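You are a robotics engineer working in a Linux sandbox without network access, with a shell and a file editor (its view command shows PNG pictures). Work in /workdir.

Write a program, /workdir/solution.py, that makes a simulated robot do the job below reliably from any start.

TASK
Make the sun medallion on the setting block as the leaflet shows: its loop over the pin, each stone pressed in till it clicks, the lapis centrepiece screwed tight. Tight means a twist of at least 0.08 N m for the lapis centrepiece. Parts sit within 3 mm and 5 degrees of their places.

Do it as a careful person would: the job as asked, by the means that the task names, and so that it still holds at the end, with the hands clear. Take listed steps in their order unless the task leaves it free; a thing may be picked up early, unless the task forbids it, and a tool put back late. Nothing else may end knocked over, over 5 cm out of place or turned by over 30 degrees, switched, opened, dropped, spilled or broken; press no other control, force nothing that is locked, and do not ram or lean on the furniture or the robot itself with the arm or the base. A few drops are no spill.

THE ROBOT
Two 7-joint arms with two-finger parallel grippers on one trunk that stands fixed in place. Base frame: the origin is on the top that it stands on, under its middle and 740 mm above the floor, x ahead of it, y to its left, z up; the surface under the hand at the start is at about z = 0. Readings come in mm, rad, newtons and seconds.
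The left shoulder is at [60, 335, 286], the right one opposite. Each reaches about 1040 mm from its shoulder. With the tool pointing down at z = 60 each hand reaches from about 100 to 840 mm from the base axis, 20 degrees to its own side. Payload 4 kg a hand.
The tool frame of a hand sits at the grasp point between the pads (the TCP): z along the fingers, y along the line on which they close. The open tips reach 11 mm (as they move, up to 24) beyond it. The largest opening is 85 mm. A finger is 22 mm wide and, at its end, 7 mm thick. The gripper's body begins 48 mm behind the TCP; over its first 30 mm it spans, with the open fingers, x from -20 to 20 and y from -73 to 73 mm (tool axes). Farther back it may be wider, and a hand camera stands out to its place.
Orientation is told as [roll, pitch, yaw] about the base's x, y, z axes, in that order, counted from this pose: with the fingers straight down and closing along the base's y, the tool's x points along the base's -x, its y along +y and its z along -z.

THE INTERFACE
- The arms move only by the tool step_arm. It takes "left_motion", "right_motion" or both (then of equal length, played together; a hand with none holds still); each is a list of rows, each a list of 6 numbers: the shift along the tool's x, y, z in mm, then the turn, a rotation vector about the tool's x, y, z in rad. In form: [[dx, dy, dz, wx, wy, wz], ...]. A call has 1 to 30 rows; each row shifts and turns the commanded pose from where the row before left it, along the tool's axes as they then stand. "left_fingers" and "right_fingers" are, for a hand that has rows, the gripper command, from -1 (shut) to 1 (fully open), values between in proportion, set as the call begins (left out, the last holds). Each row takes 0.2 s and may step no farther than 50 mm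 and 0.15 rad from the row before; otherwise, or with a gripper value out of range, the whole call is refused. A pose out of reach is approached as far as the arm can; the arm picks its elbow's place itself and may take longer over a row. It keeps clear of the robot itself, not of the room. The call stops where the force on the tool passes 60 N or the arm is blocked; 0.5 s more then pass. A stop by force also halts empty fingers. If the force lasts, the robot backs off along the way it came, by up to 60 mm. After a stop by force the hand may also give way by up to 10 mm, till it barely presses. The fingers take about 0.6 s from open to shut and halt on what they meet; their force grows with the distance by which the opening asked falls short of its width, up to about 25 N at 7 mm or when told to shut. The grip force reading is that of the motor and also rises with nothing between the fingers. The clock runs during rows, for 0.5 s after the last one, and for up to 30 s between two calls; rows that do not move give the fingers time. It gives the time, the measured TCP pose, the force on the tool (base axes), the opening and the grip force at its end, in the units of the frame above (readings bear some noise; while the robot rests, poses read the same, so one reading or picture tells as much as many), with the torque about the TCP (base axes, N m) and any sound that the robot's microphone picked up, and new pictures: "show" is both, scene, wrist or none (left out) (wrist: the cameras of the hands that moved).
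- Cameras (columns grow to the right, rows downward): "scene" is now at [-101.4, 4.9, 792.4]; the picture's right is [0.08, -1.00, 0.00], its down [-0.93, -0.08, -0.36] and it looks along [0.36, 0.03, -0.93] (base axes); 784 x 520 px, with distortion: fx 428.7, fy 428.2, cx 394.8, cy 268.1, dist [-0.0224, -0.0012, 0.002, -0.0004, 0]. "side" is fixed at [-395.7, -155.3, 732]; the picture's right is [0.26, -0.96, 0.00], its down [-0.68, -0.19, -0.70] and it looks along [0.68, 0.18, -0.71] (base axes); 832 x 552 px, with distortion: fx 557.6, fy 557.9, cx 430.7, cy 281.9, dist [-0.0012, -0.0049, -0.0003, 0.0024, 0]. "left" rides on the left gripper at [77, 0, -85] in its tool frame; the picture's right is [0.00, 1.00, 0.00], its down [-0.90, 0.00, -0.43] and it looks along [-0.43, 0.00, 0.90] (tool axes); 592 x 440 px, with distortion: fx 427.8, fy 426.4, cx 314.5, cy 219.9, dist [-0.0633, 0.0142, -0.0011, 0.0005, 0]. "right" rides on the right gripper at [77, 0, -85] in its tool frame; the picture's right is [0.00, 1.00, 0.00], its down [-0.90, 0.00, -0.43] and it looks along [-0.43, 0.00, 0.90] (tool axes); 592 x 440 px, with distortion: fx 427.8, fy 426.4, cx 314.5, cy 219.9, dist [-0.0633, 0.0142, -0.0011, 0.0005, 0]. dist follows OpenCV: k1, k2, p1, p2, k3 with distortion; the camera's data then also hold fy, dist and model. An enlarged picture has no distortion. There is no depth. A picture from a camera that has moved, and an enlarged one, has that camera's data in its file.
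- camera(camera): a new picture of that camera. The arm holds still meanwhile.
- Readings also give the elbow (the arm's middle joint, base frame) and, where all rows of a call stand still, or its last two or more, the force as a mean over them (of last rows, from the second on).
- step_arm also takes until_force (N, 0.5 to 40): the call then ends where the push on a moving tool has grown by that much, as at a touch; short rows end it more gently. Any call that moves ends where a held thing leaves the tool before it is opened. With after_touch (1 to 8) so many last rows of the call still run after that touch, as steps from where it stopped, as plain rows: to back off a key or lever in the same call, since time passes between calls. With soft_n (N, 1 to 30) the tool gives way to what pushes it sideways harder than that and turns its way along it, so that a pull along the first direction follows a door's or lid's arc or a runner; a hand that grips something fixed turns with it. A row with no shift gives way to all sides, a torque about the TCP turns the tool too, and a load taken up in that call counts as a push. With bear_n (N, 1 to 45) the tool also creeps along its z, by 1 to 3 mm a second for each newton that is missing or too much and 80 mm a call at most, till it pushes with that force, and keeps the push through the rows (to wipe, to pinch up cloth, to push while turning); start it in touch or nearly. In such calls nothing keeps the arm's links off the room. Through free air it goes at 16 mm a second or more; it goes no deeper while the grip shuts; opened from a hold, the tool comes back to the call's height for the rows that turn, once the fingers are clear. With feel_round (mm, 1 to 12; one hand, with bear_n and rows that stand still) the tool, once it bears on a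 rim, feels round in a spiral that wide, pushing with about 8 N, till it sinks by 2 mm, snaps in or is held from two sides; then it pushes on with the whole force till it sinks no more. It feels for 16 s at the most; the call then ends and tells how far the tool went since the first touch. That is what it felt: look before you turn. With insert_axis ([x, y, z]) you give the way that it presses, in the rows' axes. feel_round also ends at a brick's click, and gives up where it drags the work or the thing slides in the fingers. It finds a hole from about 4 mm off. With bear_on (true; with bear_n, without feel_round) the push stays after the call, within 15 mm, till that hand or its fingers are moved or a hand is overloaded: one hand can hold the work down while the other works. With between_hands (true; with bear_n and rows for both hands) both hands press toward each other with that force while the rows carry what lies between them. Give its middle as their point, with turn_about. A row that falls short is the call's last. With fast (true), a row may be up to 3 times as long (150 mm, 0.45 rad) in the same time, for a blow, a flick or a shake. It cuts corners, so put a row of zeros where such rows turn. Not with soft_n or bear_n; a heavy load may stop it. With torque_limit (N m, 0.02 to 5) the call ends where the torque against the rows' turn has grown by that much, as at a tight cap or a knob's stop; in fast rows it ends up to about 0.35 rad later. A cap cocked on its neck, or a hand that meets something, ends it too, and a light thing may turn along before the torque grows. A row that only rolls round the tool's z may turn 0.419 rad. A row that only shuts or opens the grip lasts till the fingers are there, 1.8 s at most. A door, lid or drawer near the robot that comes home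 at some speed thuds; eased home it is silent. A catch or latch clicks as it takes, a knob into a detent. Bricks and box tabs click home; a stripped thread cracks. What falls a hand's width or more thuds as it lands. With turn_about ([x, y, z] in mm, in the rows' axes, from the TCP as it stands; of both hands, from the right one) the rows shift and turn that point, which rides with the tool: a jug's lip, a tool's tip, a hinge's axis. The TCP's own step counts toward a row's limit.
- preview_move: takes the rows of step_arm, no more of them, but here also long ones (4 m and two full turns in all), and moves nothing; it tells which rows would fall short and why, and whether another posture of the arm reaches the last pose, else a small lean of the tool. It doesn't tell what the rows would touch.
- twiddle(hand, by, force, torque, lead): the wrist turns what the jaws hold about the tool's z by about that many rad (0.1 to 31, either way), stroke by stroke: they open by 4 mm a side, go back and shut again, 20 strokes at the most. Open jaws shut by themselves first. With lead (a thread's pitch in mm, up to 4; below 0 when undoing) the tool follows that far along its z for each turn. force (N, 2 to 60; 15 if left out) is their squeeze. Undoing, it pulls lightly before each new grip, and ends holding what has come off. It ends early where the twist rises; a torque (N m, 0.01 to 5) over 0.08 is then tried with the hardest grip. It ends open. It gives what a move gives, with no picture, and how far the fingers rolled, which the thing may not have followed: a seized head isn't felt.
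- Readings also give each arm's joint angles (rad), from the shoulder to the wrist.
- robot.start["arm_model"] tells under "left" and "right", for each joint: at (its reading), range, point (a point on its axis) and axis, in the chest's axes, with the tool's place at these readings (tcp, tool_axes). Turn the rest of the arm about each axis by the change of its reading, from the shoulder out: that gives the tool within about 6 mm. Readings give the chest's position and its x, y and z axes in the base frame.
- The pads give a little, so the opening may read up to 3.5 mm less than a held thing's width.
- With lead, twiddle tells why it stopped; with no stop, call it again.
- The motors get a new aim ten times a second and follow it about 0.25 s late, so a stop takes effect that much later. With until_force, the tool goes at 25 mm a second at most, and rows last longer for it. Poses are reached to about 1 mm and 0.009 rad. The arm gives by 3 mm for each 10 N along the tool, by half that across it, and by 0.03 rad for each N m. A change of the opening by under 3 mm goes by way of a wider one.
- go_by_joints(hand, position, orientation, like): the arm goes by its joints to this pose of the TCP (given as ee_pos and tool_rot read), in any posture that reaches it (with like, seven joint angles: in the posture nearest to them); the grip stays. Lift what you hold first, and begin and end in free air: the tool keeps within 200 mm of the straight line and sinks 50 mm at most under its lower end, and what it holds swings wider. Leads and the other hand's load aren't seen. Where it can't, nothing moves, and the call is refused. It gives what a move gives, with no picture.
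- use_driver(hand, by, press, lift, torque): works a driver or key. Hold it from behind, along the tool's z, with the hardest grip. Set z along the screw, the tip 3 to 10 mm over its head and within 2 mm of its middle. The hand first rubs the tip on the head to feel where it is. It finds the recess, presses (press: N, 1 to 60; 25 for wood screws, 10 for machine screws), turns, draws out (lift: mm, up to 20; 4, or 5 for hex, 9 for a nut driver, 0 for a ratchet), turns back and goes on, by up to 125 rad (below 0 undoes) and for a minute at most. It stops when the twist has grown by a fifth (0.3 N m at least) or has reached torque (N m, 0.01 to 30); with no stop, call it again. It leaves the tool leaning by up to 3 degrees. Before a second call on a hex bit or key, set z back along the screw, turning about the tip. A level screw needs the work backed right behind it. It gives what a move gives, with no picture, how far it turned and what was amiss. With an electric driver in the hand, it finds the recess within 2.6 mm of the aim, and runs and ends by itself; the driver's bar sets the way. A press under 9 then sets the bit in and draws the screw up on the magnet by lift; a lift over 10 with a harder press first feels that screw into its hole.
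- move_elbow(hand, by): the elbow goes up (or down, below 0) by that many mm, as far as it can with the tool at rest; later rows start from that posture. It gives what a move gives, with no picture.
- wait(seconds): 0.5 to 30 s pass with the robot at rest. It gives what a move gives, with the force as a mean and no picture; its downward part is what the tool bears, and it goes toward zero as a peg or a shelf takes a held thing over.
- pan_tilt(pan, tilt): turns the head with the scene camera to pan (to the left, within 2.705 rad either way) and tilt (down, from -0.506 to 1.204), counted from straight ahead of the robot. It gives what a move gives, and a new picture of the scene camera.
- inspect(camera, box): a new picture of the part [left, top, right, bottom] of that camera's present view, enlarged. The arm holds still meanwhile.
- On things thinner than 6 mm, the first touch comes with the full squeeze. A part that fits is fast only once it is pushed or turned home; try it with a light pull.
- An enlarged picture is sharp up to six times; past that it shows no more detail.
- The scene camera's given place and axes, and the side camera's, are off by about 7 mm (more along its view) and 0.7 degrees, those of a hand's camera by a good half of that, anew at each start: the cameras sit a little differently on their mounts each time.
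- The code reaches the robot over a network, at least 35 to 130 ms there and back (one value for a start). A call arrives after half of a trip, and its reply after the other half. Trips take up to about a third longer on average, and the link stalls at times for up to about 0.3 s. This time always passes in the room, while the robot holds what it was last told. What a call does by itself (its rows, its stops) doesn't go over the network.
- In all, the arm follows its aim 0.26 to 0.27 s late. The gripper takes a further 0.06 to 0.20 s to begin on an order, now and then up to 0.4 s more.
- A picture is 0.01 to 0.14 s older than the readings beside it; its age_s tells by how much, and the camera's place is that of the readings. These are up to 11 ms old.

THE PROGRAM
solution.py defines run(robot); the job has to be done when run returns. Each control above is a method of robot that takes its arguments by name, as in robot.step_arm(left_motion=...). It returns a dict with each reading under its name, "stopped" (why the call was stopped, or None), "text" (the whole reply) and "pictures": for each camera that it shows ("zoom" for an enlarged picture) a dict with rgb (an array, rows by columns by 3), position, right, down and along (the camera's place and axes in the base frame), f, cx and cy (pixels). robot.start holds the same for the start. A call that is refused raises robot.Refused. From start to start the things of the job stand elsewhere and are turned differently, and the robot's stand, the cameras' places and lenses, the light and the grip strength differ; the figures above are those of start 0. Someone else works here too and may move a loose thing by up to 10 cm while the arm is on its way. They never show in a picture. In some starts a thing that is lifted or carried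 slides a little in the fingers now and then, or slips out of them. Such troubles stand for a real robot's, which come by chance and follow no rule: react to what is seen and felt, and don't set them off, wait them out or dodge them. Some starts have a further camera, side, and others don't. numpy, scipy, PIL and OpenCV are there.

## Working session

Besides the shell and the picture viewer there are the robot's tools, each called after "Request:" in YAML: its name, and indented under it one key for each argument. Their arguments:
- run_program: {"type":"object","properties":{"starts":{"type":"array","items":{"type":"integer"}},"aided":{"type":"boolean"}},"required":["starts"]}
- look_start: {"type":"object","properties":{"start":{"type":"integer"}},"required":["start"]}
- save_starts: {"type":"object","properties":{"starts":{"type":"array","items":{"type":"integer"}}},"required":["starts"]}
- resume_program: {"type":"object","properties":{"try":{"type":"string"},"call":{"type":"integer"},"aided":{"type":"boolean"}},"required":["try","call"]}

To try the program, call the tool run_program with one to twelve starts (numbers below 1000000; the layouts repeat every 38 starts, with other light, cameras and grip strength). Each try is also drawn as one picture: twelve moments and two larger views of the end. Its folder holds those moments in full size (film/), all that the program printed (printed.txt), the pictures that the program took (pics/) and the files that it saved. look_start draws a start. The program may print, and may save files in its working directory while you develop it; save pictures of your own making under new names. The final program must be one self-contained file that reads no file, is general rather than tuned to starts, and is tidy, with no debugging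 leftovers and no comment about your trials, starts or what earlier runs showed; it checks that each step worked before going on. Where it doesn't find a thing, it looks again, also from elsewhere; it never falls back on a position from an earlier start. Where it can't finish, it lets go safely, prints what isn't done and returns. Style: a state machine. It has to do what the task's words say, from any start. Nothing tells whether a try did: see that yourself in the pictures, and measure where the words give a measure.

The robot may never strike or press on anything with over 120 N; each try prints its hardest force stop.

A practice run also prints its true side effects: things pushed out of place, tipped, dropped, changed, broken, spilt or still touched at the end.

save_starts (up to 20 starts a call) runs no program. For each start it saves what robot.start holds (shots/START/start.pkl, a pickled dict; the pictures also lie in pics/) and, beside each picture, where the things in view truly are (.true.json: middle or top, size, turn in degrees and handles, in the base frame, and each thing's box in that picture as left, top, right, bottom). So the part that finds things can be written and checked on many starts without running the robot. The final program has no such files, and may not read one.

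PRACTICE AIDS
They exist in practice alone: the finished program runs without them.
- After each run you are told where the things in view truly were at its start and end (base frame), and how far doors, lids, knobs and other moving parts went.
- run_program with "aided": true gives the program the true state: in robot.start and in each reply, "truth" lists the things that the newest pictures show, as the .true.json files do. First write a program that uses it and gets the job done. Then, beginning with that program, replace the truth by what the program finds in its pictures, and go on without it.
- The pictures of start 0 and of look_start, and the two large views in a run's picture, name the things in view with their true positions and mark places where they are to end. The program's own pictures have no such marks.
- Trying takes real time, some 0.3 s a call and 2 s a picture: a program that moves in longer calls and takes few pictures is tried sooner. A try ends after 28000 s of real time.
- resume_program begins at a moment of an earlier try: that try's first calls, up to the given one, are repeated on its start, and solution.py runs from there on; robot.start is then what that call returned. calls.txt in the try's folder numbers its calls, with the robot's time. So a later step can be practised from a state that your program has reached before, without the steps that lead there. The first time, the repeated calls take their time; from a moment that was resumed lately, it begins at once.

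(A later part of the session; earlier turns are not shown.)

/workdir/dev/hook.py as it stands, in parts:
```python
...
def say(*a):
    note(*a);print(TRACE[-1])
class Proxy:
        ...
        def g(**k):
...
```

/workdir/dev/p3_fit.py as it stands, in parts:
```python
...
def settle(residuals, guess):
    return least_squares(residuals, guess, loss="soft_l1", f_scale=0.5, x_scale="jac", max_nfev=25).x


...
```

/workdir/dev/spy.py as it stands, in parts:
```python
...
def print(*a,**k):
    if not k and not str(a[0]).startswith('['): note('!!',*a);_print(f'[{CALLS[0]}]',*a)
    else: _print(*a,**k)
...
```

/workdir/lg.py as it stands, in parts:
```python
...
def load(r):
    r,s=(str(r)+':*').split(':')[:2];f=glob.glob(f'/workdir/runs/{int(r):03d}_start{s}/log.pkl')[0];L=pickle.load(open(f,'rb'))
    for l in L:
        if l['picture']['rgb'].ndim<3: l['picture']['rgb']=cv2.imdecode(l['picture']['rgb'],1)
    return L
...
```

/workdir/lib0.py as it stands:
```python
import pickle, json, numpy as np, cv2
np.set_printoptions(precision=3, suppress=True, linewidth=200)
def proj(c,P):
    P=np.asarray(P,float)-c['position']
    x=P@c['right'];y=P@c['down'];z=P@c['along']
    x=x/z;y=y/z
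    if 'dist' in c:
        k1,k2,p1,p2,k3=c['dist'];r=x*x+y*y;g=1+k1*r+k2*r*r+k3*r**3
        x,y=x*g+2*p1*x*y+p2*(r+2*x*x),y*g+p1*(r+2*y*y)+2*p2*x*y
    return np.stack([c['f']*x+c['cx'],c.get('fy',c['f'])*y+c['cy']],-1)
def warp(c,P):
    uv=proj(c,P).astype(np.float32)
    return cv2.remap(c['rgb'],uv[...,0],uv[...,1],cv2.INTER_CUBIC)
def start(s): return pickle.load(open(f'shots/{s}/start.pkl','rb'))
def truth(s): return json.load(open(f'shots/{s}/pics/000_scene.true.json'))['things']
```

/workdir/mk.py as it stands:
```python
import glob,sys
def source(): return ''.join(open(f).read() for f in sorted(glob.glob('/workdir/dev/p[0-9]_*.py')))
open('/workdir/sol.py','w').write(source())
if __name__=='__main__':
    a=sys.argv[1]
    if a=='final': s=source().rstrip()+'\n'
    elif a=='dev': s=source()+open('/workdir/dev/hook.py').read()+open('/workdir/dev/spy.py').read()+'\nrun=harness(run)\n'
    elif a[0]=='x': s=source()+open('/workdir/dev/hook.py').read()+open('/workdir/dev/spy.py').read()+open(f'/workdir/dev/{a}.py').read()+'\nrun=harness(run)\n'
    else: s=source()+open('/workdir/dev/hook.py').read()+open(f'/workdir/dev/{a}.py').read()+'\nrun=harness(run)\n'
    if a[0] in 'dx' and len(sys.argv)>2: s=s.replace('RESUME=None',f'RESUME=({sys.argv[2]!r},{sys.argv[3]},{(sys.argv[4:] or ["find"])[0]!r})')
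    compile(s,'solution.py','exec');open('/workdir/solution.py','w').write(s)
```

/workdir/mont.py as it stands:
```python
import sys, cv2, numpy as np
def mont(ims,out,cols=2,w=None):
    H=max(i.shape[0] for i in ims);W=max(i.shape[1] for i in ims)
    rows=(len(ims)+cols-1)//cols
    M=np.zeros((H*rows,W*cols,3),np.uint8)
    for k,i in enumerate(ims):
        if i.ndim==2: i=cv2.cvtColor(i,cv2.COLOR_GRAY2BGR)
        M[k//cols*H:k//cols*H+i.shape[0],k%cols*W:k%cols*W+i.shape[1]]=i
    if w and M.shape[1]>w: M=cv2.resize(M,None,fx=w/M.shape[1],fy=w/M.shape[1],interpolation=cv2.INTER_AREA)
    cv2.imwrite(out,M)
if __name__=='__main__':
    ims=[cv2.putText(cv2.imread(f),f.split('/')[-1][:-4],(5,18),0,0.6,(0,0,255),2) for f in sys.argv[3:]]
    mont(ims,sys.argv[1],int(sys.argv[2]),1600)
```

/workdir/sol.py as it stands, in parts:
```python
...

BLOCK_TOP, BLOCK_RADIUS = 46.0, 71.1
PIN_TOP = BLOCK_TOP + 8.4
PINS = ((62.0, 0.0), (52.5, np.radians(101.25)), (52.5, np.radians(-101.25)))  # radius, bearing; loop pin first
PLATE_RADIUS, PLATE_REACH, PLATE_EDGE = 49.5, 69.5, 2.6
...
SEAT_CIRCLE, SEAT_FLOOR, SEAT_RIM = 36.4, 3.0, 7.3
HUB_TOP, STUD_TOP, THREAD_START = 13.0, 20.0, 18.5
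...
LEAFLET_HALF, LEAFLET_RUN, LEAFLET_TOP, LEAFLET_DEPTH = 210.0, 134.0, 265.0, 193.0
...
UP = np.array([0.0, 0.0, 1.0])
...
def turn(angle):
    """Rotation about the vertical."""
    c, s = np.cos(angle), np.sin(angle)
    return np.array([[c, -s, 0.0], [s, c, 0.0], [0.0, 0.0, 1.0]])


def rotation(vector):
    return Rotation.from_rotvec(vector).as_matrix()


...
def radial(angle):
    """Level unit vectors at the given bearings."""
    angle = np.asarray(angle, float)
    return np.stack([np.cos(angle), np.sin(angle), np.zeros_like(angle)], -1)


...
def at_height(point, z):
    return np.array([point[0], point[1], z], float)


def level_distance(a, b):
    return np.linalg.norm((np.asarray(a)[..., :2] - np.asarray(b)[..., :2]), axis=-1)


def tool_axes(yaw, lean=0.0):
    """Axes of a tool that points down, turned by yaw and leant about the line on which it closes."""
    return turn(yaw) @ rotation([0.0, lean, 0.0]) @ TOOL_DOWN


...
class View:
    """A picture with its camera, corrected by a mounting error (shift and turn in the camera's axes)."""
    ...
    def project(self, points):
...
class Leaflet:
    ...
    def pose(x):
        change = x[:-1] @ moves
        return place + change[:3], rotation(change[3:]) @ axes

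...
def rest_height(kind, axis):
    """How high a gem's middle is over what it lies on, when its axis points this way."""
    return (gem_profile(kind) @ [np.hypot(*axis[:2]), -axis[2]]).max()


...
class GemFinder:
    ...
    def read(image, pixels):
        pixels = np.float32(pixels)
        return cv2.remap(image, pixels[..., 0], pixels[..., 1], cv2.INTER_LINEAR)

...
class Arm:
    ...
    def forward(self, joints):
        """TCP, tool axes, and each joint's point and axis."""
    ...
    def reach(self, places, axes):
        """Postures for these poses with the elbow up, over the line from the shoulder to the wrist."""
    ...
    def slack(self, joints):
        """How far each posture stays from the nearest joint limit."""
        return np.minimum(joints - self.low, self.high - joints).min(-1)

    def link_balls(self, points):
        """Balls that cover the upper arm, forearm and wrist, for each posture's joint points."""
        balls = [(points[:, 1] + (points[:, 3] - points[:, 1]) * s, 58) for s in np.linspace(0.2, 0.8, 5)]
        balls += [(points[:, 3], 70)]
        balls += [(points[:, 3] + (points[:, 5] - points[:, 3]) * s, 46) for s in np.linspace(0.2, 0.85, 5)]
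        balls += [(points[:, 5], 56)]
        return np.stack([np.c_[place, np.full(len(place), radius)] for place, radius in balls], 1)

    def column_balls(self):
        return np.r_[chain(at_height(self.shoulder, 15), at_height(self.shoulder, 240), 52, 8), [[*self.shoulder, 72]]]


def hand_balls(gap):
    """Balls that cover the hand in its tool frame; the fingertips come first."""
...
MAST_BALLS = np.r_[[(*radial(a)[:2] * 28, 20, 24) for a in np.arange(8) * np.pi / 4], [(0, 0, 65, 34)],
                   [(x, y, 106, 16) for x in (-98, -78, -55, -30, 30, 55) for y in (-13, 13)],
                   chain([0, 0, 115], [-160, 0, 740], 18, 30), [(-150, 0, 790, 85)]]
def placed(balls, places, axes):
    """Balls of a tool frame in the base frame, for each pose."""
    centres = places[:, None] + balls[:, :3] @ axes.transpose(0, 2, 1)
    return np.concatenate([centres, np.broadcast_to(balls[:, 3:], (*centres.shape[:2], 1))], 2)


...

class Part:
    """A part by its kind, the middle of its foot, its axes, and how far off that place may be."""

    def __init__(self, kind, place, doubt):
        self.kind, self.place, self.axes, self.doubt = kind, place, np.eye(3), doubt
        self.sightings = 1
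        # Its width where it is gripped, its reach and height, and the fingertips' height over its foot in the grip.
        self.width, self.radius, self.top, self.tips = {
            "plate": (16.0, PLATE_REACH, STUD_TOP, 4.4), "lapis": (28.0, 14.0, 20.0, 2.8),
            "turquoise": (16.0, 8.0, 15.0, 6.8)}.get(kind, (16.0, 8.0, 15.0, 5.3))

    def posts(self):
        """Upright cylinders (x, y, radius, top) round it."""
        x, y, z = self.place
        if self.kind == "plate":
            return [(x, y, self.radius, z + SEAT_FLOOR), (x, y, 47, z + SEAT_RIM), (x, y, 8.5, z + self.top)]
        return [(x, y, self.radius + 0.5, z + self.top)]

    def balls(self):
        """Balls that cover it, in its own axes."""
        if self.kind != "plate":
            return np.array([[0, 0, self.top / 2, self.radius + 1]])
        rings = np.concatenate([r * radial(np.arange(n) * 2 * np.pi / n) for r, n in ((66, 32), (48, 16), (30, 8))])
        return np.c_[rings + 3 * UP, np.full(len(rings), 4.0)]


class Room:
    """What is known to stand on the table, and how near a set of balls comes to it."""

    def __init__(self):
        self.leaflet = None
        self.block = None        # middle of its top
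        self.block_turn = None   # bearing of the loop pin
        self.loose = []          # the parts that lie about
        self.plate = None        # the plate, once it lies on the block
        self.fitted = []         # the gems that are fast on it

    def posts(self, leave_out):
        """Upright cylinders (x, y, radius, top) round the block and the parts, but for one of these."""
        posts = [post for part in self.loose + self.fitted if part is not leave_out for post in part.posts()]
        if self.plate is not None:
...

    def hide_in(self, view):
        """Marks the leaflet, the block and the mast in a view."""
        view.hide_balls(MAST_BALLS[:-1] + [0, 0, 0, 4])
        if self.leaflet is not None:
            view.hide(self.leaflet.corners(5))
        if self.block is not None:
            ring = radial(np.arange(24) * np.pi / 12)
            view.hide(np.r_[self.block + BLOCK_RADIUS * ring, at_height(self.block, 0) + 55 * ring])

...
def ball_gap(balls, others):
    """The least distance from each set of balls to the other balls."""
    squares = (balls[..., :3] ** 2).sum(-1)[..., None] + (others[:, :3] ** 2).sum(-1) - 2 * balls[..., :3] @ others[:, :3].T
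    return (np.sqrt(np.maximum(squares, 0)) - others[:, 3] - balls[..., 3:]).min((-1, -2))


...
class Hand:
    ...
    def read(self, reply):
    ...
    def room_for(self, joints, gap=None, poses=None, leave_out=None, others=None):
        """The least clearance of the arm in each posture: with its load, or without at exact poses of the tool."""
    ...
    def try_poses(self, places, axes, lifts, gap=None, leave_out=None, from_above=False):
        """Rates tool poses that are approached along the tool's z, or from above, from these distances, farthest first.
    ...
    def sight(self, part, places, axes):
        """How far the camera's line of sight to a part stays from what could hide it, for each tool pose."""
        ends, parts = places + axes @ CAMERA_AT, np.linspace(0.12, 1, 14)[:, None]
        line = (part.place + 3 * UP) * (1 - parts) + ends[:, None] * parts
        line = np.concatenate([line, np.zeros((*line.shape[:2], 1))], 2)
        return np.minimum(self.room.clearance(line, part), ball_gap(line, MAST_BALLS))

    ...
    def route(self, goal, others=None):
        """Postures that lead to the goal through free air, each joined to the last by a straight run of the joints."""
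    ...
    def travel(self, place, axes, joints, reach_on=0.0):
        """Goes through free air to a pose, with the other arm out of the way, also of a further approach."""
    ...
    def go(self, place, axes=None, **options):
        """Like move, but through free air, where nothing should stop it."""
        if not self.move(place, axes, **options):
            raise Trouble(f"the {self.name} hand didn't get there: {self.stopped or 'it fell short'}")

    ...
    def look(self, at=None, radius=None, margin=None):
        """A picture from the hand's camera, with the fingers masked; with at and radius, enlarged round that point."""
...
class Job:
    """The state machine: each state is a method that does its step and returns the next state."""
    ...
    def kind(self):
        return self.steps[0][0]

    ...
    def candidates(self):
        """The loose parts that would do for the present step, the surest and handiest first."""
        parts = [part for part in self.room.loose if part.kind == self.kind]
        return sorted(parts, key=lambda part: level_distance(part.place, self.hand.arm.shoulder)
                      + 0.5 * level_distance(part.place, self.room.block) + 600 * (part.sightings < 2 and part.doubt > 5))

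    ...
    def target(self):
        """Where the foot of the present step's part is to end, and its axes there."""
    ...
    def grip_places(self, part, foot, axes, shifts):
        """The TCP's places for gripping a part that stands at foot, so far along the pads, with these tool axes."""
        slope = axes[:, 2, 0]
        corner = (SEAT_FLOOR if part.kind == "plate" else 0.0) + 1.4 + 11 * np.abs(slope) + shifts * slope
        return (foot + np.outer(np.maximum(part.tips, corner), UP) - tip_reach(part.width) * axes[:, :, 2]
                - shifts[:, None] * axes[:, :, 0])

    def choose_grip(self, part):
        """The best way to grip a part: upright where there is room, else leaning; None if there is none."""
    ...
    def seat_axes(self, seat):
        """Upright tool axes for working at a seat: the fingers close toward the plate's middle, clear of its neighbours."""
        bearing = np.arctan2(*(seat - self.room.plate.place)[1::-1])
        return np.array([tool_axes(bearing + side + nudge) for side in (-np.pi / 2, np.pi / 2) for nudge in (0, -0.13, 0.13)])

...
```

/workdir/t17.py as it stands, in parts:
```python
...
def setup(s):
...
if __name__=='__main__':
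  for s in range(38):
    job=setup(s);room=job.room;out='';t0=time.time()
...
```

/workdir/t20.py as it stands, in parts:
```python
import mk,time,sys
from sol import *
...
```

View /workdir/v/a.png

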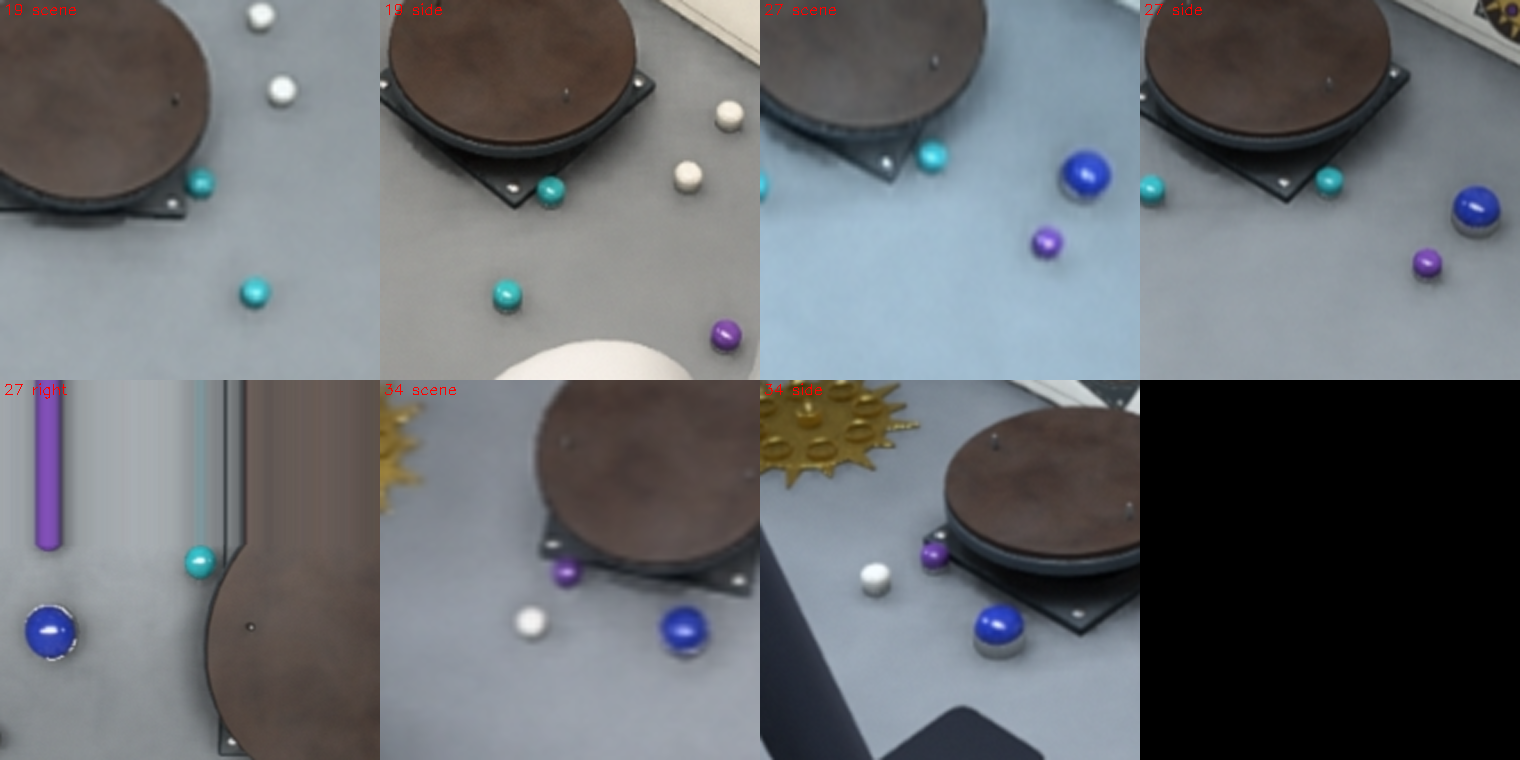

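```bash
cd /workdir && ls runs/017_start1/*.pkl | head -20; cp -r dev dev_new && cp dev_bak1/p3_fit.py /tmp/p3_old.py && cat > dev/x2.py <<'EOF'
def side_views(job):
    room=job.room
    for bearing in (room.block_turn+np.pi, room.block_turn+np.pi*0.75,room.block_turn+np.pi*1.25):
        spot=at_height(room.block,20)+40*radial(bearing)
        done=False
        for lean in (1.15,1.0,0.85,0.7,-0.5):
            # camera below the tool would be best, but any low view will do
            A=tool_axes(bearing+(0 if lean>0 else np.pi),lean)
            for flip in (0,np.pi):
                A2=turn(flip)@A
                if A2[:,2]@radial(bearing)>0: continue
                place=at_height(room.block,0)+ (170*radial(bearing))+np.array([0,0,45.])
                for h in job.hands:
                    q,c=h.try_poses(place,A2,[0])
                    if c[0]>8 and not done:
                        try: h.travel(place,A2,q[0])
                        except NoWay: continue
                        h.settle();h.look();say('view',bearing,lean,h.name);done=True;h.go(h.aim+80*UP)
Job.side_views=lambda job: side_views(job)
EOF
rm -rf dev_new; python3 mk.py x2 017_start1 $(ls runs/017_start1/job*.pkl | sed 's/.*job//;s/.pkl//' | sort -n | head -1) side_views; ls runs/017_start1/job*.pkl | sed 's/.*job//;s/.pkl//' | sort -n | head -1
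```

```text
runs/017_start1/first.pkl
runs/017_start1/job113.pkl
runs/017_start1/job129.pkl
runs/017_start1/job143.pkl
runs/017_start1/job156.pkl
runs/017_start1/job175.pkl
runs/017_start1/job188.pkl
runs/017_start1/job209.pkl
runs/017_start1/job28.pkl
runs/017_start1/job46.pkl
runs/017_start1/job60.pkl
runs/017_start1/job74.pkl
runs/017_start1/job76.pkl
runs/017_start1/job80.pkl
runs/017_start1/job84.pkl
runs/017_start1/job88.pkl
runs/017_start1/job92.pkl
runs/017_start1/job96.pkl
runs/017_start1/log.pkl
28
```

Request:
resume_program:
  try: "017_start1"
  call: 28

```text
start 1: the program ran to its end; ended at 188 s after 97 calls; force stops 0; side effects: none; picture: runs/020_start1/film.png
truly, at the start (base frame, mm): brass sun plate middle [328.0, 368.0, 10.0], turned 48.0 degrees; carnelian stone middle [319.0, 9.0, 7.0], turned 148.0 degrees; carnelian stone middle [441.0, 190.0, 7.0], turned 88.0 degrees; howlite stone middle [336.0, -170.0, 7.0], turned -138.0 degrees; howlite stone middle [407.0, -326.0, 7.0], turned 162.0 degrees; turquoise stone middle [445.0, -140.0, 7.0], turned 77.0 degrees; turquoise stone middle [194.0, -76.0, 7.0], turned 116.0 degrees; amethyst stone middle [410.0, -241.0, 7.0], turned -180.0 degrees; amethyst stone middle [243.0, -140.0, 7.0], turned 175.0 degrees; lapis centrepiece middle [168.0, 134.0, 10.0], turned 157.0 degrees; leaflet middle [621.0, -29.0, 133.0], turned -86.0 degrees
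truly, at the end (base frame, mm): brass sun plate middle [436.0, 65.0, 56.0], turned -90.0 degrees; carnelian stone middle [319.0, 9.0, 7.0], turned 148.0 degrees; carnelian stone middle [441.0, 190.0, 7.0], turned 88.0 degrees; howlite stone middle [336.0, -170.0, 7.0], turned -138.0 degrees; howlite stone middle [407.0, -326.0, 7.0], turned 162.0 degrees; turquoise stone middle [445.0, -140.0, 7.0], turned 77.0 degrees; turquoise stone middle [194.0, -76.0, 7.0], turned 116.0 degrees; amethyst stone middle [410.0, -241.0, 7.0], turned -180.0 degrees; amethyst stone middle [243.0, -140.0, 7.0], turned 175.0 degrees; lapis centrepiece middle [168.0, 134.0, 10.0], turned 157.0 degrees
[32] view 3.14 -0.50 right
[36] view 2.36 -0.50 right
[37] Setback: the right hand didn't get there: it fell short
[62] Setback: the carnelian isn't where it was
[69] Setback: the carnelian isn't where it was
[76] Setback: the carnelian isn't where it was
[84] Setback: the carnelian isn't where it was
[92] Setback: the carnelian isn't where it was
[100] Setback: the carnelian isn't where it was
[108] Setback: the carnelian isn't where it was
[116] Setback: the carnelian isn't where it was
[123] Setback: the carnelian isn't where it was
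[124] Not done: carnelian, carnelian, howlite, howlite, turquoise, turquoise, amethyst, amethyst, lapis
[125] calls 125 pics 33 sim 188.4 real 84 cpu 7
```

```bash
cd /workdir && cat > t25.py <<'EOF'
import mk,lg,pickle,sys
from sol import *
from mont import mont
L=lg.load(20);ims=[]
class U(pickle.Unpickler):
    def persistent_load(s,i): return None
J=U(open('runs/017_start1/job28.pkl','rb')).load();B=J['room']['block'];T=J['room']['block_turn']
H,ZB,ZD=[float(a) for a in sys.argv[1:4]]
for l in L[:2]:
    v=View(l['picture'],l['mount']);im=cv2.resize(np.uint8(255*(v.rgb[:,:,::-1]/255.)**0.55),None,fx=1.5,fy=1.5,interpolation=cv2.INTER_CUBIC)
    def dots(P,c):
        for p in v.project(P): cv2.circle(im,tuple(np.int32(np.round(p*1.5+0.25))),1,c,-1)
    ring=radial(np.arange(60)*np.pi/30)
    dots(B+BLOCK_RADIUS*ring,(0,255,0));dots(at_height(B,ZD)+BLOCK_RADIUS*ring,(0,255,255))
    e=np.linspace(-1,1,15);sq=np.concatenate([np.c_[e*H,np.full(15,H),np.zeros(15)]@turn(T+k*np.pi/2).T for k in range(4)])
    dots(at_height(B,0)+sq,(0,0,255));dots(at_height(B,ZB)+sq,(255,0,255));ims.append(im)
mont(ims,'v/a.png',2,1776)
EOF
python3 t25.py 60 6 34
```

```text
(no output)
```

View /workdir/v/a.png

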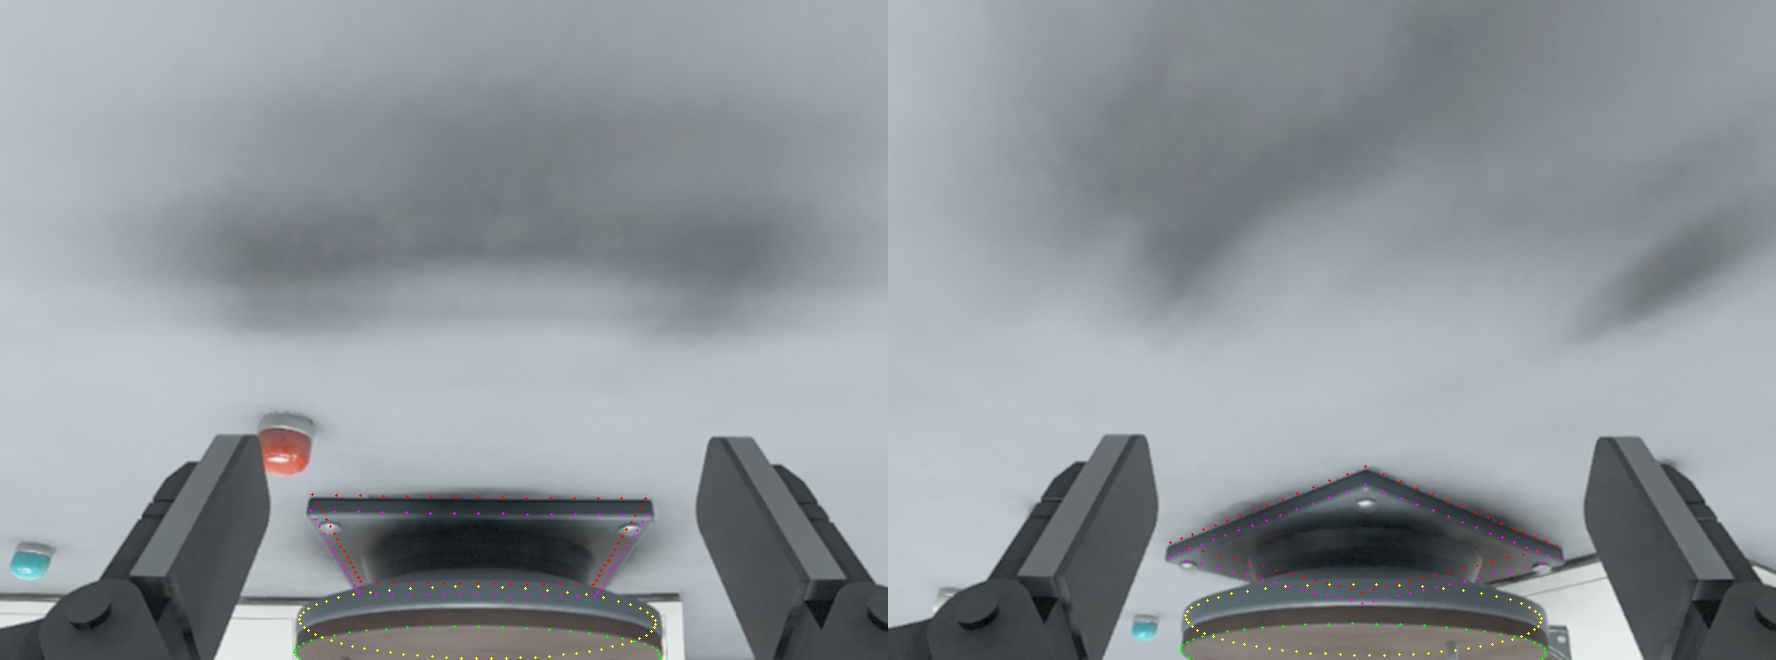

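```bash
cd /workdir && python3 - <<'EOF'
import re
p=open('dev/p1_head.py').read()
p=p.replace("""BLOCK_TOP, BLOCK_RADIUS = 46.0, 71.1
""","""BLOCK_TOP, BLOCK_RADIUS, BLOCK_UNDERSIDE = 46.0, 71.1, 28.0
PEDESTAL_RADIUS, FOOT_HALF, FOOT_TOP = 53.0, 60.0, 7.5
""")
open('dev/p1_head.py','w').write(p)
p=open('dev/p5_plan.py').read()
a=p.index('class Part:');b=p.index('    def hide_in(self')
p=p[:a]+'''class Part:
    """A part by its kind, the middle of its foot, its axes, and how far off that place may be."""

    def __init__(self, kind, place, doubt):
        self.kind, self.place, self.axes, self.doubt = kind, place, np.eye(3), doubt
        self.sightings = 1
        # Its width where it is gripped, its reach and height, and the fingertips' height over its foot in the grip.
        self.width, self.radius, self.top, self.tips = {
            "plate": (16.0, PLATE_REACH, STUD_TOP, 4.4), "lapis": (28.0, 14.0, 20.0, 2.8),
            "turquoise": (16.0, 8.0, 15.0, 6.8)}.get(kind, (16.0, 8.0, 15.0, 5.3))

    @property
    def middle(self):
        return self.place + self.top / 2 * self.axes[:, 2]

    @property
    def upright(self):
        return self.axes[2, 2] > 0.95

    def depth(self, axis):
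        """How far it reaches down from its middle when its axis points this way."""
        return self.top / 2 if self.kind == "plate" else rest_height(self.kind, axis)

    def lay(self, middle, axis):
        """Notes a gem's pose."""
        self.axes = turn(np.arctan2(axis[1], axis[0])) @ rotation([0.0, np.arccos(np.clip(axis[2], -1, 1)), 0.0])
        self.place = middle - self.top / 2 * axis

    def posts(self):
        """Upright cylinders (x, y, radius, bottom, top) round it."""
        x, y, z = self.middle
        if self.kind == "plate":
            return [(x, y, radius, 0, self.place[2] + top) for radius, top in ((8.5, self.top), (47, SEAT_RIM), (self.radius, SEAT_FLOOR))]
        spare = 0.5 if self.upright else 2.5
        return [(x, y, self.radius + spare, 0, z + self.depth(-self.axes[:, 2]))]

    def balls(self):
        """Balls that cover it, in its own axes."""
        if self.kind != "plate":
            return np.array([[0, 0, self.top / 2, self.radius + 1]])
        rings = np.concatenate([r * radial(np.arange(n) * 2 * np.pi / n) for r, n in ((66, 32), (48, 16), (30, 8))])
        return np.c_[rings + 3 * UP, np.full(len(rings), 4.0)]


def outside(*excesses):
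    """The distance from a body, given by how far a point lies beyond each of its faces."""
    return np.linalg.norm(np.clip(excesses, 0, None), axis=0) + np.minimum(np.max(excesses, 0), 0)


class Room:
    """What is known to stand on the table, and how near a set of balls comes to it."""

    def __init__(self):
        self.leaflet = None
        self.block = None        # middle of its top
        self.block_turn = None   # bearing of the loop pin
        self.loose = []          # the parts that lie about
        self.plate = None        # the plate, once it lies on the block
        self.fitted = []         # the gems that are set on it

    def posts(self, leave_out):
        """Upright cylinders (x, y, radius, bottom, top) round the block and the parts, but for one of these."""
        posts = [post for part in self.loose + self.fitted if part is not leave_out for post in part.posts()]
        if self.plate is not None and self.plate is not leave_out:
            posts += self.plate.posts()[:1]
        if self.block_turn is not None:
            posts += [(*self.block[:2], BLOCK_RADIUS + 1, BLOCK_UNDERSIDE, BLOCK_TOP), (*self.block[:2], PEDESTAL_RADIUS, 0, BLOCK_TOP)]
            posts += [(*(self.block + radius * radial(self.block_turn + bearing))[:2], 2.5, BLOCK_TOP, PIN_TOP)
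                      for radius, bearing in PINS]
        elif self.block is not None:
            posts.append((*self.block[:2], 88, 0, PIN_TOP))
        return posts

    def clearance(self, balls, leave_out=None):
        """The least distance from each set of balls to the things, the leaflet and the wall behind it."""
        centres, radii = balls[..., :3], balls[..., 3]
        least, z = np.full(radii.shape, 500.0), centres[..., 2]
        for x, y, radius, bottom, top in self.posts(leave_out):
            least = np.minimum(least, outside(level_distance(centres, [x, y]) - radius, np.maximum(z - top, bottom - z)))
        if self.block_turn is not None:
            local = np.abs((centres - self.block) @ turn(self.block_turn)) - FOOT_HALF
            least = np.minimum(least, outside(local[..., 0], local[..., 1], z - FOOT_TOP))
        if self.leaflet is not None:
            local = centres - self.leaflet.foot
            back, beside = local @ self.leaflet.back, np.abs(local @ self.leaflet.side) - LEAFLET_HALF
            face = (z * LEAFLET_RUN - back * LEAFLET_TOP) / np.hypot(LEAFLET_RUN, LEAFLET_TOP)
            card = np.maximum(np.maximum(face, beside - 6), z - LEAFLET_TOP - 6) - 4
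            least = np.minimum(least, np.minimum(card, LEAFLET_DEPTH + 10 - back))
        return (least - radii).min(-1)

'''+p[b:]
open('dev/p5_plan.py','w').write(p)
EOF
cat > t26.py <<'EOF'
from t17 import *
import sol
def parts(h,q,gap,poses,leave):
    tcp,axes,points,_=h.arm.forward(q)
    if poses: tcp,axes=poses
    shape=hand_balls(gap);hand,links=placed(shape,tcp,axes),h.arm.link_balls(points);whole=np.concatenate([hand,links],1)
    c=h.room.clearance(whole[0][:,None],leave)
    return f'room {c.min():.1f}@{c.argmin()} mast {ball_gap(whole,MAST_BALLS)[0]:.0f} col {ball_gap(hand,h.arm.column_balls())[0]:.0f} shelf {(610-np.abs(links[:,:6,1])-links[:,:6,3]).min():.0f}'
for s,k in((17,5),(20,7),(34,5)):
    job=setup(s);room=job.room;room.plate=Part('plate',room.block,0.);room.plate.axes=turn(room.block_turn);job.steps.pop(0)
    while len(job.steps)>10-k:
        p=Part(job.kind,job.target()[0],0.);room.fitted.append(p);job.steps.pop(0)
    goal=job.target()[0];print(s,job.steps[0],goal,room.block_turn)
    for h in job.hands:
        for A in job.seat_axes(goal):
            pl=goal+(24.1+6)*UP;q,ok=h.arm.reach(pl,A);print('  ',h.name,ok,q[0],round(float(h.arm.slack(q)[0]),2),parts(h,q,22,(pl[None],A[None]),room.plate))
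job=setup(0);print(job.room.block,job.room.leaflet.foot,job.room.leaflet.facing,[(p.kind[:3],p.place[:2]) for p in job.room.loose])
EOF
python3 t26.py
```

```text
17 ('turquoise', 112.5) [218.6 147.7  49. ] 0.03490658503988659
   left [ True] [ 0.8  0.3 -0.   2.5  0.   0.3  1.9] 0.06 room 0.9@3 mast 114 col 117 shelf 239
   left [ True] [ 0.8  0.3 -0.   2.5  0.   0.3  2. ] 0.06 room 0.8@3 mast 118 col 111 shelf 238
   left [ True] [ 0.8  0.3 -0.   2.5  0.   0.3  1.7] 0.06 room 1.4@3 mast 111 col 124 shelf 239
   left [ True] [ 0.8  0.3 -0.   2.5  0.   0.3 -1.3] 0.06 room 0.9@2 mast 168 col 129 shelf 239
   left [ True] [ 0.8  0.3 -0.   2.5  0.   0.3 -1.2] 0.06 room 0.8@2 mast 163 col 129 shelf 239
   left [ True] [ 0.8  0.3 -0.   2.5  0.   0.3 -1.4] 0.06 room 1.4@2 mast 169 col 129 shelf 239
   right [ True] [ 1.2  0.7 -0.   1.6  0.   0.8  2.3] 0.73 room 0.9@3 mast 114 col 355 shelf 272
   right [ True] [ 1.2  0.7 -0.   1.6  0.   0.8  2.2] 0.86 room 0.8@3 mast 118 col 358 shelf 272
   right [ True] [ 1.2  0.7 -0.   1.6  0.   0.8  2.4] 0.6 room 1.4@3 mast 111 col 353 shelf 272
   right [ True] [ 1.2  0.7 -0.   1.6  0.   0.8 -0.8] 0.91 room 0.9@2 mast 168 col 390 shelf 272
   right [ True] [ 1.2  0.7 -0.   1.6  0.   0.8 -1. ] 0.91 room 0.8@2 mast 163 col 390 shelf 272
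   right [ True] [ 1.2  0.7 -0.   1.6  0.   0.8 -0.7] 0.91 room 1.4@2 mast 169 col 390 shelf 272
20 ('amethyst', 157.5) [250.3 173.7  49. ] 0.017453292519943295
   left [ True] [ 0.7  0.3 -0.   2.5  0.   0.4  1.3] 0.08 room 6.1@0 mast 160 col 133 shelf 235
   left [ True] [ 0.7  0.3 -0.   2.5  0.   0.4  1.4] 0.08 room 8.2@0 mast 154 col 133 shelf 235
   left [ True] [ 0.7  0.3 -0.   2.5  0.   0.4  1.1] 0.08 room 4.1@0 mast 167 col 133 shelf 235
   left [ True] [ 0.7  0.3 -0.   2.5  0.   0.4 -1.9] 0.08 room 6.1@5 mast 200 col 120 shelf 235
   left [ True] [ 0.7  0.3 -0.   2.5  0.   0.4 -1.8] 0.08 room 8.2@5 mast 204 col 127 shelf 235
   left [ True] [ 0.7  0.3 -0.   2.5  0.   0.4 -2. ] 0.08 room 4.1@5 mast 195 col 114 shelf 235
   right [ True] [ 1.2  0.8 -0.   1.5  0.   0.9  3.1] -0.07 room 6.1@0 mast 160 col 377 shelf 275
   right [ True] [ 1.2  0.8 -0.   1.5  0.   0.9  3. ] 0.06 room 8.2@0 mast 154 col 378 shelf 275
   right [ True] [ 1.2  0.8 -0.   1.5  0.   0.9 -3. ] 0.03 room 4.1@0 mast 167 col 377 shelf 275
   right [ True] [ 1.2  0.8 -0.   1.5  0.   0.9 -0. ] 1.05 room 6.1@5 mast 192 col 425 shelf 275
   right [ True] [ 1.2  0.8 -0.   1.5  0.   0.9 -0.1] 1.05 room 8.2@5 mast 192 col 425 shelf 275
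   right [ True] [ 1.2  0.8 -0.   1.5  0.   0.9  0.1] 1.05 room 4.1@5 mast 192 col 425 shelf 275
34 ('turquoise', 112.5) [269.9 195.6  49. ] -0.017453292519943295
   left [ True] [ 0.6  0.3 -0.   2.4  0.   0.4  2.2] 0.08 room 0.9@3 mast 180 col 110 shelf 232
   left [ True] [ 0.6  0.3 -0.   2.4  0.   0.4  2.3] 0.08 room 0.8@3 mast 185 col 106 shelf 232
   left [ True] [ 0.6  0.3 -0.   2.4  0.   0.4  2.1] 0.08 room 1.4@3 mast 176 col 115 shelf 232
   left [ True] [ 0.6  0.3 -0.   2.4  0.   0.4 -0.9] 0.08 room 0.9@2 mast 235 col 136 shelf 232
   left [ True] [ 0.6  0.3 -0.   2.4  0.   0.4 -0.8] 0.08 room 0.8@2 mast 230 col 136 shelf 232
   left [ True] [ 0.6  0.3 -0.   2.4  0.   0.4 -1.1] 0.08 room 1.4@2 mast 236 col 136 shelf 232
   right [ True] [ 1.2  0.8 -0.   1.4  0.   1.   2.3] 0.73 room 0.9@3 mast 180 col 417 shelf 277
   right [ True] [ 1.2  0.8 -0.   1.4  0.   1.   2.2] 0.86 room 0.8@3 mast 185 col 420 shelf 277
   right [ True] [ 1.2  0.8 -0.   1.4  0.   1.   2.5] 0.6 room 1.4@3 mast 176 col 415 shelf 277
   right [ True] [ 1.2  0.8 -0.   1.4  0.   1.  -0.8] 1.09 room 0.9@2 mast 191 col 453 shelf 277
   right [ True] [ 1.2  0.8 -0.   1.4  0.   1.  -0.9] 1.09 room 0.8@2 mast 191 col 453 shelf 277
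   right [ True] [ 1.2  0.8 -0.   1.4  0.   1.  -0.7] 1.09 room 1.4@2 mast 191 col 453 shelf 277
[279.1  19.6  46. ] [349.6 -66.    0. ] -0.767944870877505 [('car', array([164.,  55.])), ('car', array([ 139., -226.])), ('how', array([-111.,  -10.])), ('how', array([345.,  89.])), ('tur', array([ 154., -279.])), ('tur', array([214., -47.])), ('ame', array([137., -68.])), ('ame', array([241., -76.])), ('lap', array([102., 171.])), ('pla', array([306., 257.]))]
```

```bash
cd /workdir && cat > t27.py <<'EOF'
from t17 import *
job=setup(0);room=job.room;L,R=job.hands
print('after first park',L.joints,R.joints,R.place)
def info(h):
    rests=h.rests();print(h.name,'rests room',h.room_for(rests,others=h.other.balls()),'now',h.room_for(h.joints[None],others=h.other.balls()),h.joints)
    for r in rests:
        r[6]=np.clip(h.joints[6],-2,2)
        try: w=h.route(r,h.other.balls());print('  route',r,len(w))
        except NoWay as e: print('  no',r)
p=job.candidates()[0];g=job.choose_grip(p);print(p.place,g.hand.name,g.joints)
g.hand.travel(g.place+80*g.back,g.axes,g.joints,80);print(L.joints,R.joints,L.parked,R.parked)
info(R)
EOF
python3 t27.py; cat t11.py | head -30
```

```text
after first park [ 0.4 -0.4  0.1  1.7  0.   1.8  2. ] [ 0.4 -0.4  0.1  1.7  0.   1.8  2. ] [ 185.9 -297.8  440. ]
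[306. 257.   0.] right [ 1.2  1.  -0.   1.   0.   1.2  1.2]
[ 0.4 -0.4  0.1  1.7  0.   1.8  2. ] [ 1.2  1.  -0.   1.   0.   1.2  1.2] True False
right rests room [ 84.4  51.5   2.6  17.9  14.4 -17.4 113.6  18.4] now [20.8] [ 1.2  1.  -0.   1.   0.   1.2  1.2]
  route [ 0.4 -0.4  0.1  1.7  0.   1.8  1.2] 1
  route [ 1.1 -0.4  0.1  1.7  0.   1.8  1.2] 2
  route [-0.3 -0.4  0.1  1.7  0.   1.8  1.2] 2
  route [ 1.7 -0.4  0.1  1.7  0.   1.8  1.2] 2
  route [-1.  -0.4  0.1  1.7  0.   1.8  1.2] 2
  route [ 2.4 -0.4  0.1  1.7  0.   1.8  1.2] 2
  route [-1.8 -0.4  0.1  1.7  0.   1.8  1.2] 2
  route [ 3.  -0.4  0.1  1.7  0.   1.8  1.2] 2
import mk,time
from sol import *
from lib0 import start,truth
np.set_printoptions(precision=1,suppress=True,linewidth=200)
class Fake:
    class Refused(Exception): pass
    def __init__(s,d): s.start=d;s.st=dict(d);s.log=[]
    def go_by_joints(s,hand,position,orientation,like):
        s.log.append((hand,np.array(s.st[hand+'_joint angles']),np.array(like)))
        s.st=dict(s.st);s.st[hand+'_ee_pos']=position;s.st[hand+'_tool_rot']=orientation;s.st[hand+'_joint angles']=like;return s.st
def setup(s):
    d=start(s);T=truth(s);r=Fake(d);room=Room()
    tl=T[-1];f=np.radians(tl['yaw']+90);room.leaflet=Leaflet(np.array(tl['centre'])-radial(f)*96.5,f)
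    v=View(d['pictures']['scene']);B=find_block(v,np.array([300,0.]),420)
    G=find_gems(v,np.array([200,0.]),560,1.5);off=[]
    for t in T[1:-1]:
        off+=[p[:2]-t['centre'][:2] for k,p in G if t['name'].startswith(k) and level_distance(p,t['centre'])<45]
    room.block=at_height(B[:2]-np.median(off,0),45);room.block_turn=f
    room.loose=[(t['name'].split()[0],at_height(t['centre'],0)) for t in T[1:-1]]
    room.plate=(at_height(T[0]['centre'],0),np.radians(T[0]['yaw']+90))
    L,R=Hand(r,'left',room),Hand(r,'right',room);L.other,R.other=R,L
    return r,room,L,R
if __name__=='__main__':
  for s in range(40):
    r,room,L,R=setup(s);t0=time.time()
    c0=[h.room_for(h.joints,others=h.other.balls())[0] for h in(L,R)]
    out=''
    for h in(R,L):
        n=len(r.log)
        try: h.park()
```

```bash
cd /workdir && cat >> t27.py <<'EOF'
print('---')
room.loose.remove(p);p.place,p.axes=job.target();room.plate=p;job.steps.pop(0)
p=job.candidates()[0];g=job.choose_grip(p);print(p.place,g.hand.name,g.joints)
info(R)
import traceback
try: g.hand.travel(g.place+80*g.back,g.axes,g.joints,80)
except Trouble: traceback.print_exc();info(R)
EOF
python3 t27.py 2>&1 | sed -n '/---/,$p' | cut -c1-200
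```

```text
---
[164.  55.   0.] right [ 1.3  0.5  0.   2.  -0.   0.7  1.1]
right rests room [ 84.4  51.5   2.6  17.9  14.4 -17.4 113.6  18.4] now [20.8] [ 1.2  1.  -0.   1.   0.   1.2  1.2]
  route [ 0.4 -0.4  0.1  1.7  0.   1.8  1.2] 1
  route [ 1.1 -0.4  0.1  1.7  0.   1.8  1.2] 2
  route [-0.3 -0.4  0.1  1.7  0.   1.8  1.2] 2
  route [ 1.7 -0.4  0.1  1.7  0.   1.8  1.2] 2
  route [-1.  -0.4  0.1  1.7  0.   1.8  1.2] 2
  route [ 2.4 -0.4  0.1  1.7  0.   1.8  1.2] 2
  route [-1.8 -0.4  0.1  1.7  0.   1.8  1.2] 2
  route [ 3.  -0.4  0.1  1.7  0.   1.8  1.2] 2
```

```bash
cd /workdir && sed -i 's/^room.loose.remove(p);p.place/job.hand=g.hand;R.gap=g.gap;room.loose.remove(p);p.place/' t27.py && python3 t27.py 2>&1 | sed -n '/---/,$p' | cut -c1-200 | head -40; python3 - <<'EOF'
import re
s=open('/workdir/t17.py').read()
s=s.replace("for s in range(38):","for s in ([int(a) for a in sys.argv[1:]] or range(38)):").replace("import mk,time","import mk,time,sys")
open('/workdir/t17.py','w').write(s)
EOF
python3 t17.py 0 19 27 34
```

```text
---
[ 139. -226.    0.] left [ 1.4  0.8 -0.   1.4  0.   1.   2.5]
right rests room [ 84.4  51.5   2.6  17.9  14.4 -17.4 102.9  18.4] now [20.8] [ 1.2  1.  -0.   1.   0.   1.2  1.2]
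  route [ 0.4 -0.4  0.1  1.7  0.   1.8  1.2] 1
  route [ 1.1 -0.4  0.1  1.7  0.   1.8  1.2] 2
  route [-0.3 -0.4  0.1  1.7  0.   1.8  1.2] 2
  route [ 1.7 -0.4  0.1  1.7  0.   1.8  1.2] 2
  route [-1.  -0.4  0.1  1.7  0.   1.8  1.2] 2
  route [ 2.4 -0.4  0.1  1.7  0.   1.8  1.2] 2
  route [-1.8 -0.4  0.1  1.7  0.   1.8  1.2] 2
  route [ 3.  -0.4  0.1  1.7  0.   1.8  1.2] 2
0  r l<the right arm can't be folded away> l<the right arm can't be folded away> l<the right arm can't be folded away> l20[-111.  -10.]<the right arm can't be folded away> l<the right arm can't be folded away> l11[ 154. -279.]<the right arm can't be folded away> l<the right arm can't be folded away> l<the right arm can't be folded away> r 3.5s
19  r r r r r l l29[ 294. -105.] l l l 1.6s
27  r l r r rs r11[296.  41.] r r r r 1.4s
34  r11[263. 375.] r r r r l<the left hand has no room to set the turquoise> l NONE:ame[215. 207.] l r 1.8s
```

```bash
cd /workdir && cat > t27.py <<'EOF'
from t17 import *
import traceback
job=setup(0);room=job.room;L,R=job.hands
p=job.candidates()[0];g=job.choose_grip(p);h=job.hand=g.hand;h.gap=g.gap
h.travel(g.place+80*g.back,g.axes,g.joints,80)
room.loose.remove(p);p.place,p.axes=job.target();room.plate=p;job.steps.pop(0)
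p=job.candidates()[0];g=job.choose_grip(p);print(p.place,g.hand.name,g.joints,R.gap,L.joints,R.joints);h=job.hand=g.hand;h.gap=g.gap
try: g.hand.travel(g.place+80*g.back,g.axes,g.joints,80)
except Trouble: traceback.print_exc()
print(R.joints,R.room_for(R.joints,others=L.balls()),R.room_for(R.joints),R.parked)
rests=R.rests();print(R.room_for(rests,others=L.balls()),L.gap)
job=setup(34);room=job.room
p=min(room.loose,key=lambda p:level_distance(p.place,[215,207]));print(p.place,room.block,room.block_turn,[(q.kind,q.place) for q in room.loose if level_distance(q.place,p.place)<80])
EOF
python3 t27.py 2>&1 | cut -c1-250
```

```text
[ 139. -226.    0.] left [ 1.4  0.8 -0.   1.4  0.   1.   2.5] 85.2 [ 0.4 -0.4  0.1  1.7  0.   1.8  2. ] [ 1.2  1.  -0.   1.   0.   1.2  1.2]
[ 3.  -0.4  0.1  1.7  0.   1.8  1.2] [-9.] [18.4] True
[-21.3 -27.8   2.6 -36.1  11.1 -17.4 -35.6  -9. ] 85.4
[215. 207.   0.] [283.3 161.8  46. ] -0.017453292519943295 [('howlite', array([181., 218.,   0.])), ('amethyst', array([215., 207.,   0.])), ('lapis', array([193., 133.,   0.]))]
```

```bash
cd /workdir && cat > t27.py <<'EOF'
from t17 import *
job=setup(34);room=job.room
part=min(room.loose,key=lambda p:level_distance(p.place,[215,207]));room.loose=[part]+[p for p in room.loose if p.kind=='lapis']
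for lean in (0,0.2,0.35,0.5,0.62):
  for shift in (0,5,7):
    ways = [(yaw, side, end) for side in {lean, -lean} for end in {shift, -shift} for yaw in np.arange(48)*np.pi/24]
    axes, shifts = np.array([tool_axes(*way[:2]) for way in ways]), np.array(ways)[:, 2]
    places=job.grip_places(part,part.place,axes,shifts);o=f'{lean} {shift}'
    low = (places[:, 2] + 24 * axes[:, 2, 2] + shifts * axes[:, 2, 0] < part.place[2] + 9.5)
    c=room.clearance(placed(hand_balls(24),places,axes),part);c[~low]=-99;i=c.argmax();o+=f' pure {c[i]:.1f} {np.array(ways[i])}'
    for h in job.hands:
        q,r=h.try_poses(places,axes,[80,50,25,0],24,part);r[~low]=-99;i=r.argmax();sight=np.minimum(*[h.sight(part,places-l*axes[:,:,2],axes) for l in(80,24)])
        r2=np.where(sight>0,r,-99);j=r2.argmax()
        o+=f' | {h.name} {r[i]:.1f} sight {sight[i]:.1f}; seen {r2[j]:.1f} {np.array(ways[j])}'
    print(o)
EOF
python3 t27.py 2>&1 | cut -c1-250
```

```text
0 0 pure -4.7 [5.8 0.  0. ] | left -inf sight 17.8; seen -99.0 [1.7 0.  0. ] | right -4.7 sight 19.1; seen -4.7 [5.8 0.  0. ]
0 5 pure -1.9 [ 5.6  0.  -5. ] | left -inf sight 18.3; seen -99.0 [ 1.7  0.  -5. ] | right -1.9 sight 19.7; seen -1.9 [ 5.6  0.  -5. ]
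0 7 pure -1.0 [2.7 0.  7. ] | left -inf sight 18.5; seen -99.0 [ 1.7  0.  -7. ] | right -1.0 sight -7.6; seen -1.0 [ 5.9  0.  -7. ]
0.2 0 pure -0.6 [2.7 0.2 0. ] | left -inf sight 13.7; seen -99.0 [2.  0.2 0. ] | right -0.6 sight -2.4; seen -0.6 [ 5.9 -0.2  0. ]
0.2 5 pure 0.7 [2.9 0.2 5. ] | left -inf sight 14.1; seen -99.0 [ 2.   0.2 -5. ] | right 0.7 sight -0.8; seen 0.4 [ 6.  -0.2 -5. ]
0.2 7 pure 2.2 [2.9 0.2 7. ] | left -inf sight 14.3; seen -99.0 [ 1.8  0.2 -7. ] | right 2.2 sight -0.3; seen 0.9 [3.  0.2 7. ]
0.35 0 pure 0.2 [2.9 0.3 0. ] | left -14.4 sight 10.6; seen -14.4 [0.  0.3 0. ] | right -3.4 sight 4.2; seen -3.4 [3.1 0.3 0. ]
0.35 5 pure 3.9 [3.  0.3 5. ] | left -12.7 sight 11.0; seen -12.7 [ 0.   0.3 -5. ] | right 0.3 sight 25.0; seen 0.3 [ 0.  -0.3 -5. ]
0.35 7 pure 5.5 [3.  0.3 7. ] | left -12.0 sight -8.4; seen -12.0 [ 0.   0.3 -7. ] | right -0.2 sight 24.4; seen -0.2 [ 0.1 -0.3 -7. ]
0.5 0 pure 3.1 [3.  0.5 0. ] | left -16.3 sight 6.2; seen -16.3 [0.  0.5 0. ] | right -2.6 sight 9.1; seen -2.6 [3.3 0.5 0. ]
0.5 5 pure 5.8 [3.  0.5 5. ] | left -15.2 sight 6.9; seen -15.2 [ 0.   0.5 -5. ] | right 1.4 sight 9.9; seen 1.4 [3.3 0.5 5. ]
0.5 7 pure 0.4 [ 2.7  0.5 -7. ] | left -14.3 sight 7.2; seen -14.3 [ 0.   0.5 -7. ] | right -8.1 sight 24.8; seen -8.1 [ 0.  -0.5  7. ]
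0.62 0 pure 4.1 [2.9 0.6 0. ] | left -18.1 sight 10.0; seen -18.1 [4.1 0.6 0. ] | right -18.1 sight 10.0; seen -18.1 [4.1 0.6 0. ]
0.62 5 pure 1.6 [ 2.9  0.6 -5. ] | left -17.9 sight 3.9; seen -17.9 [ 0.1  0.6 -5. ] | right -17.9 sight 3.2; seen -17.9 [ 0.   0.6 -5. ]
0.62 7 pure 1.3 [ 2.7  0.6 -7. ] | left -16.7 sight 4.1; seen -16.7 [ 0.1  0.6 -7. ] | right -16.7 sight 3.4; seen -16.7 [ 0.   0.6 -7. ]
```

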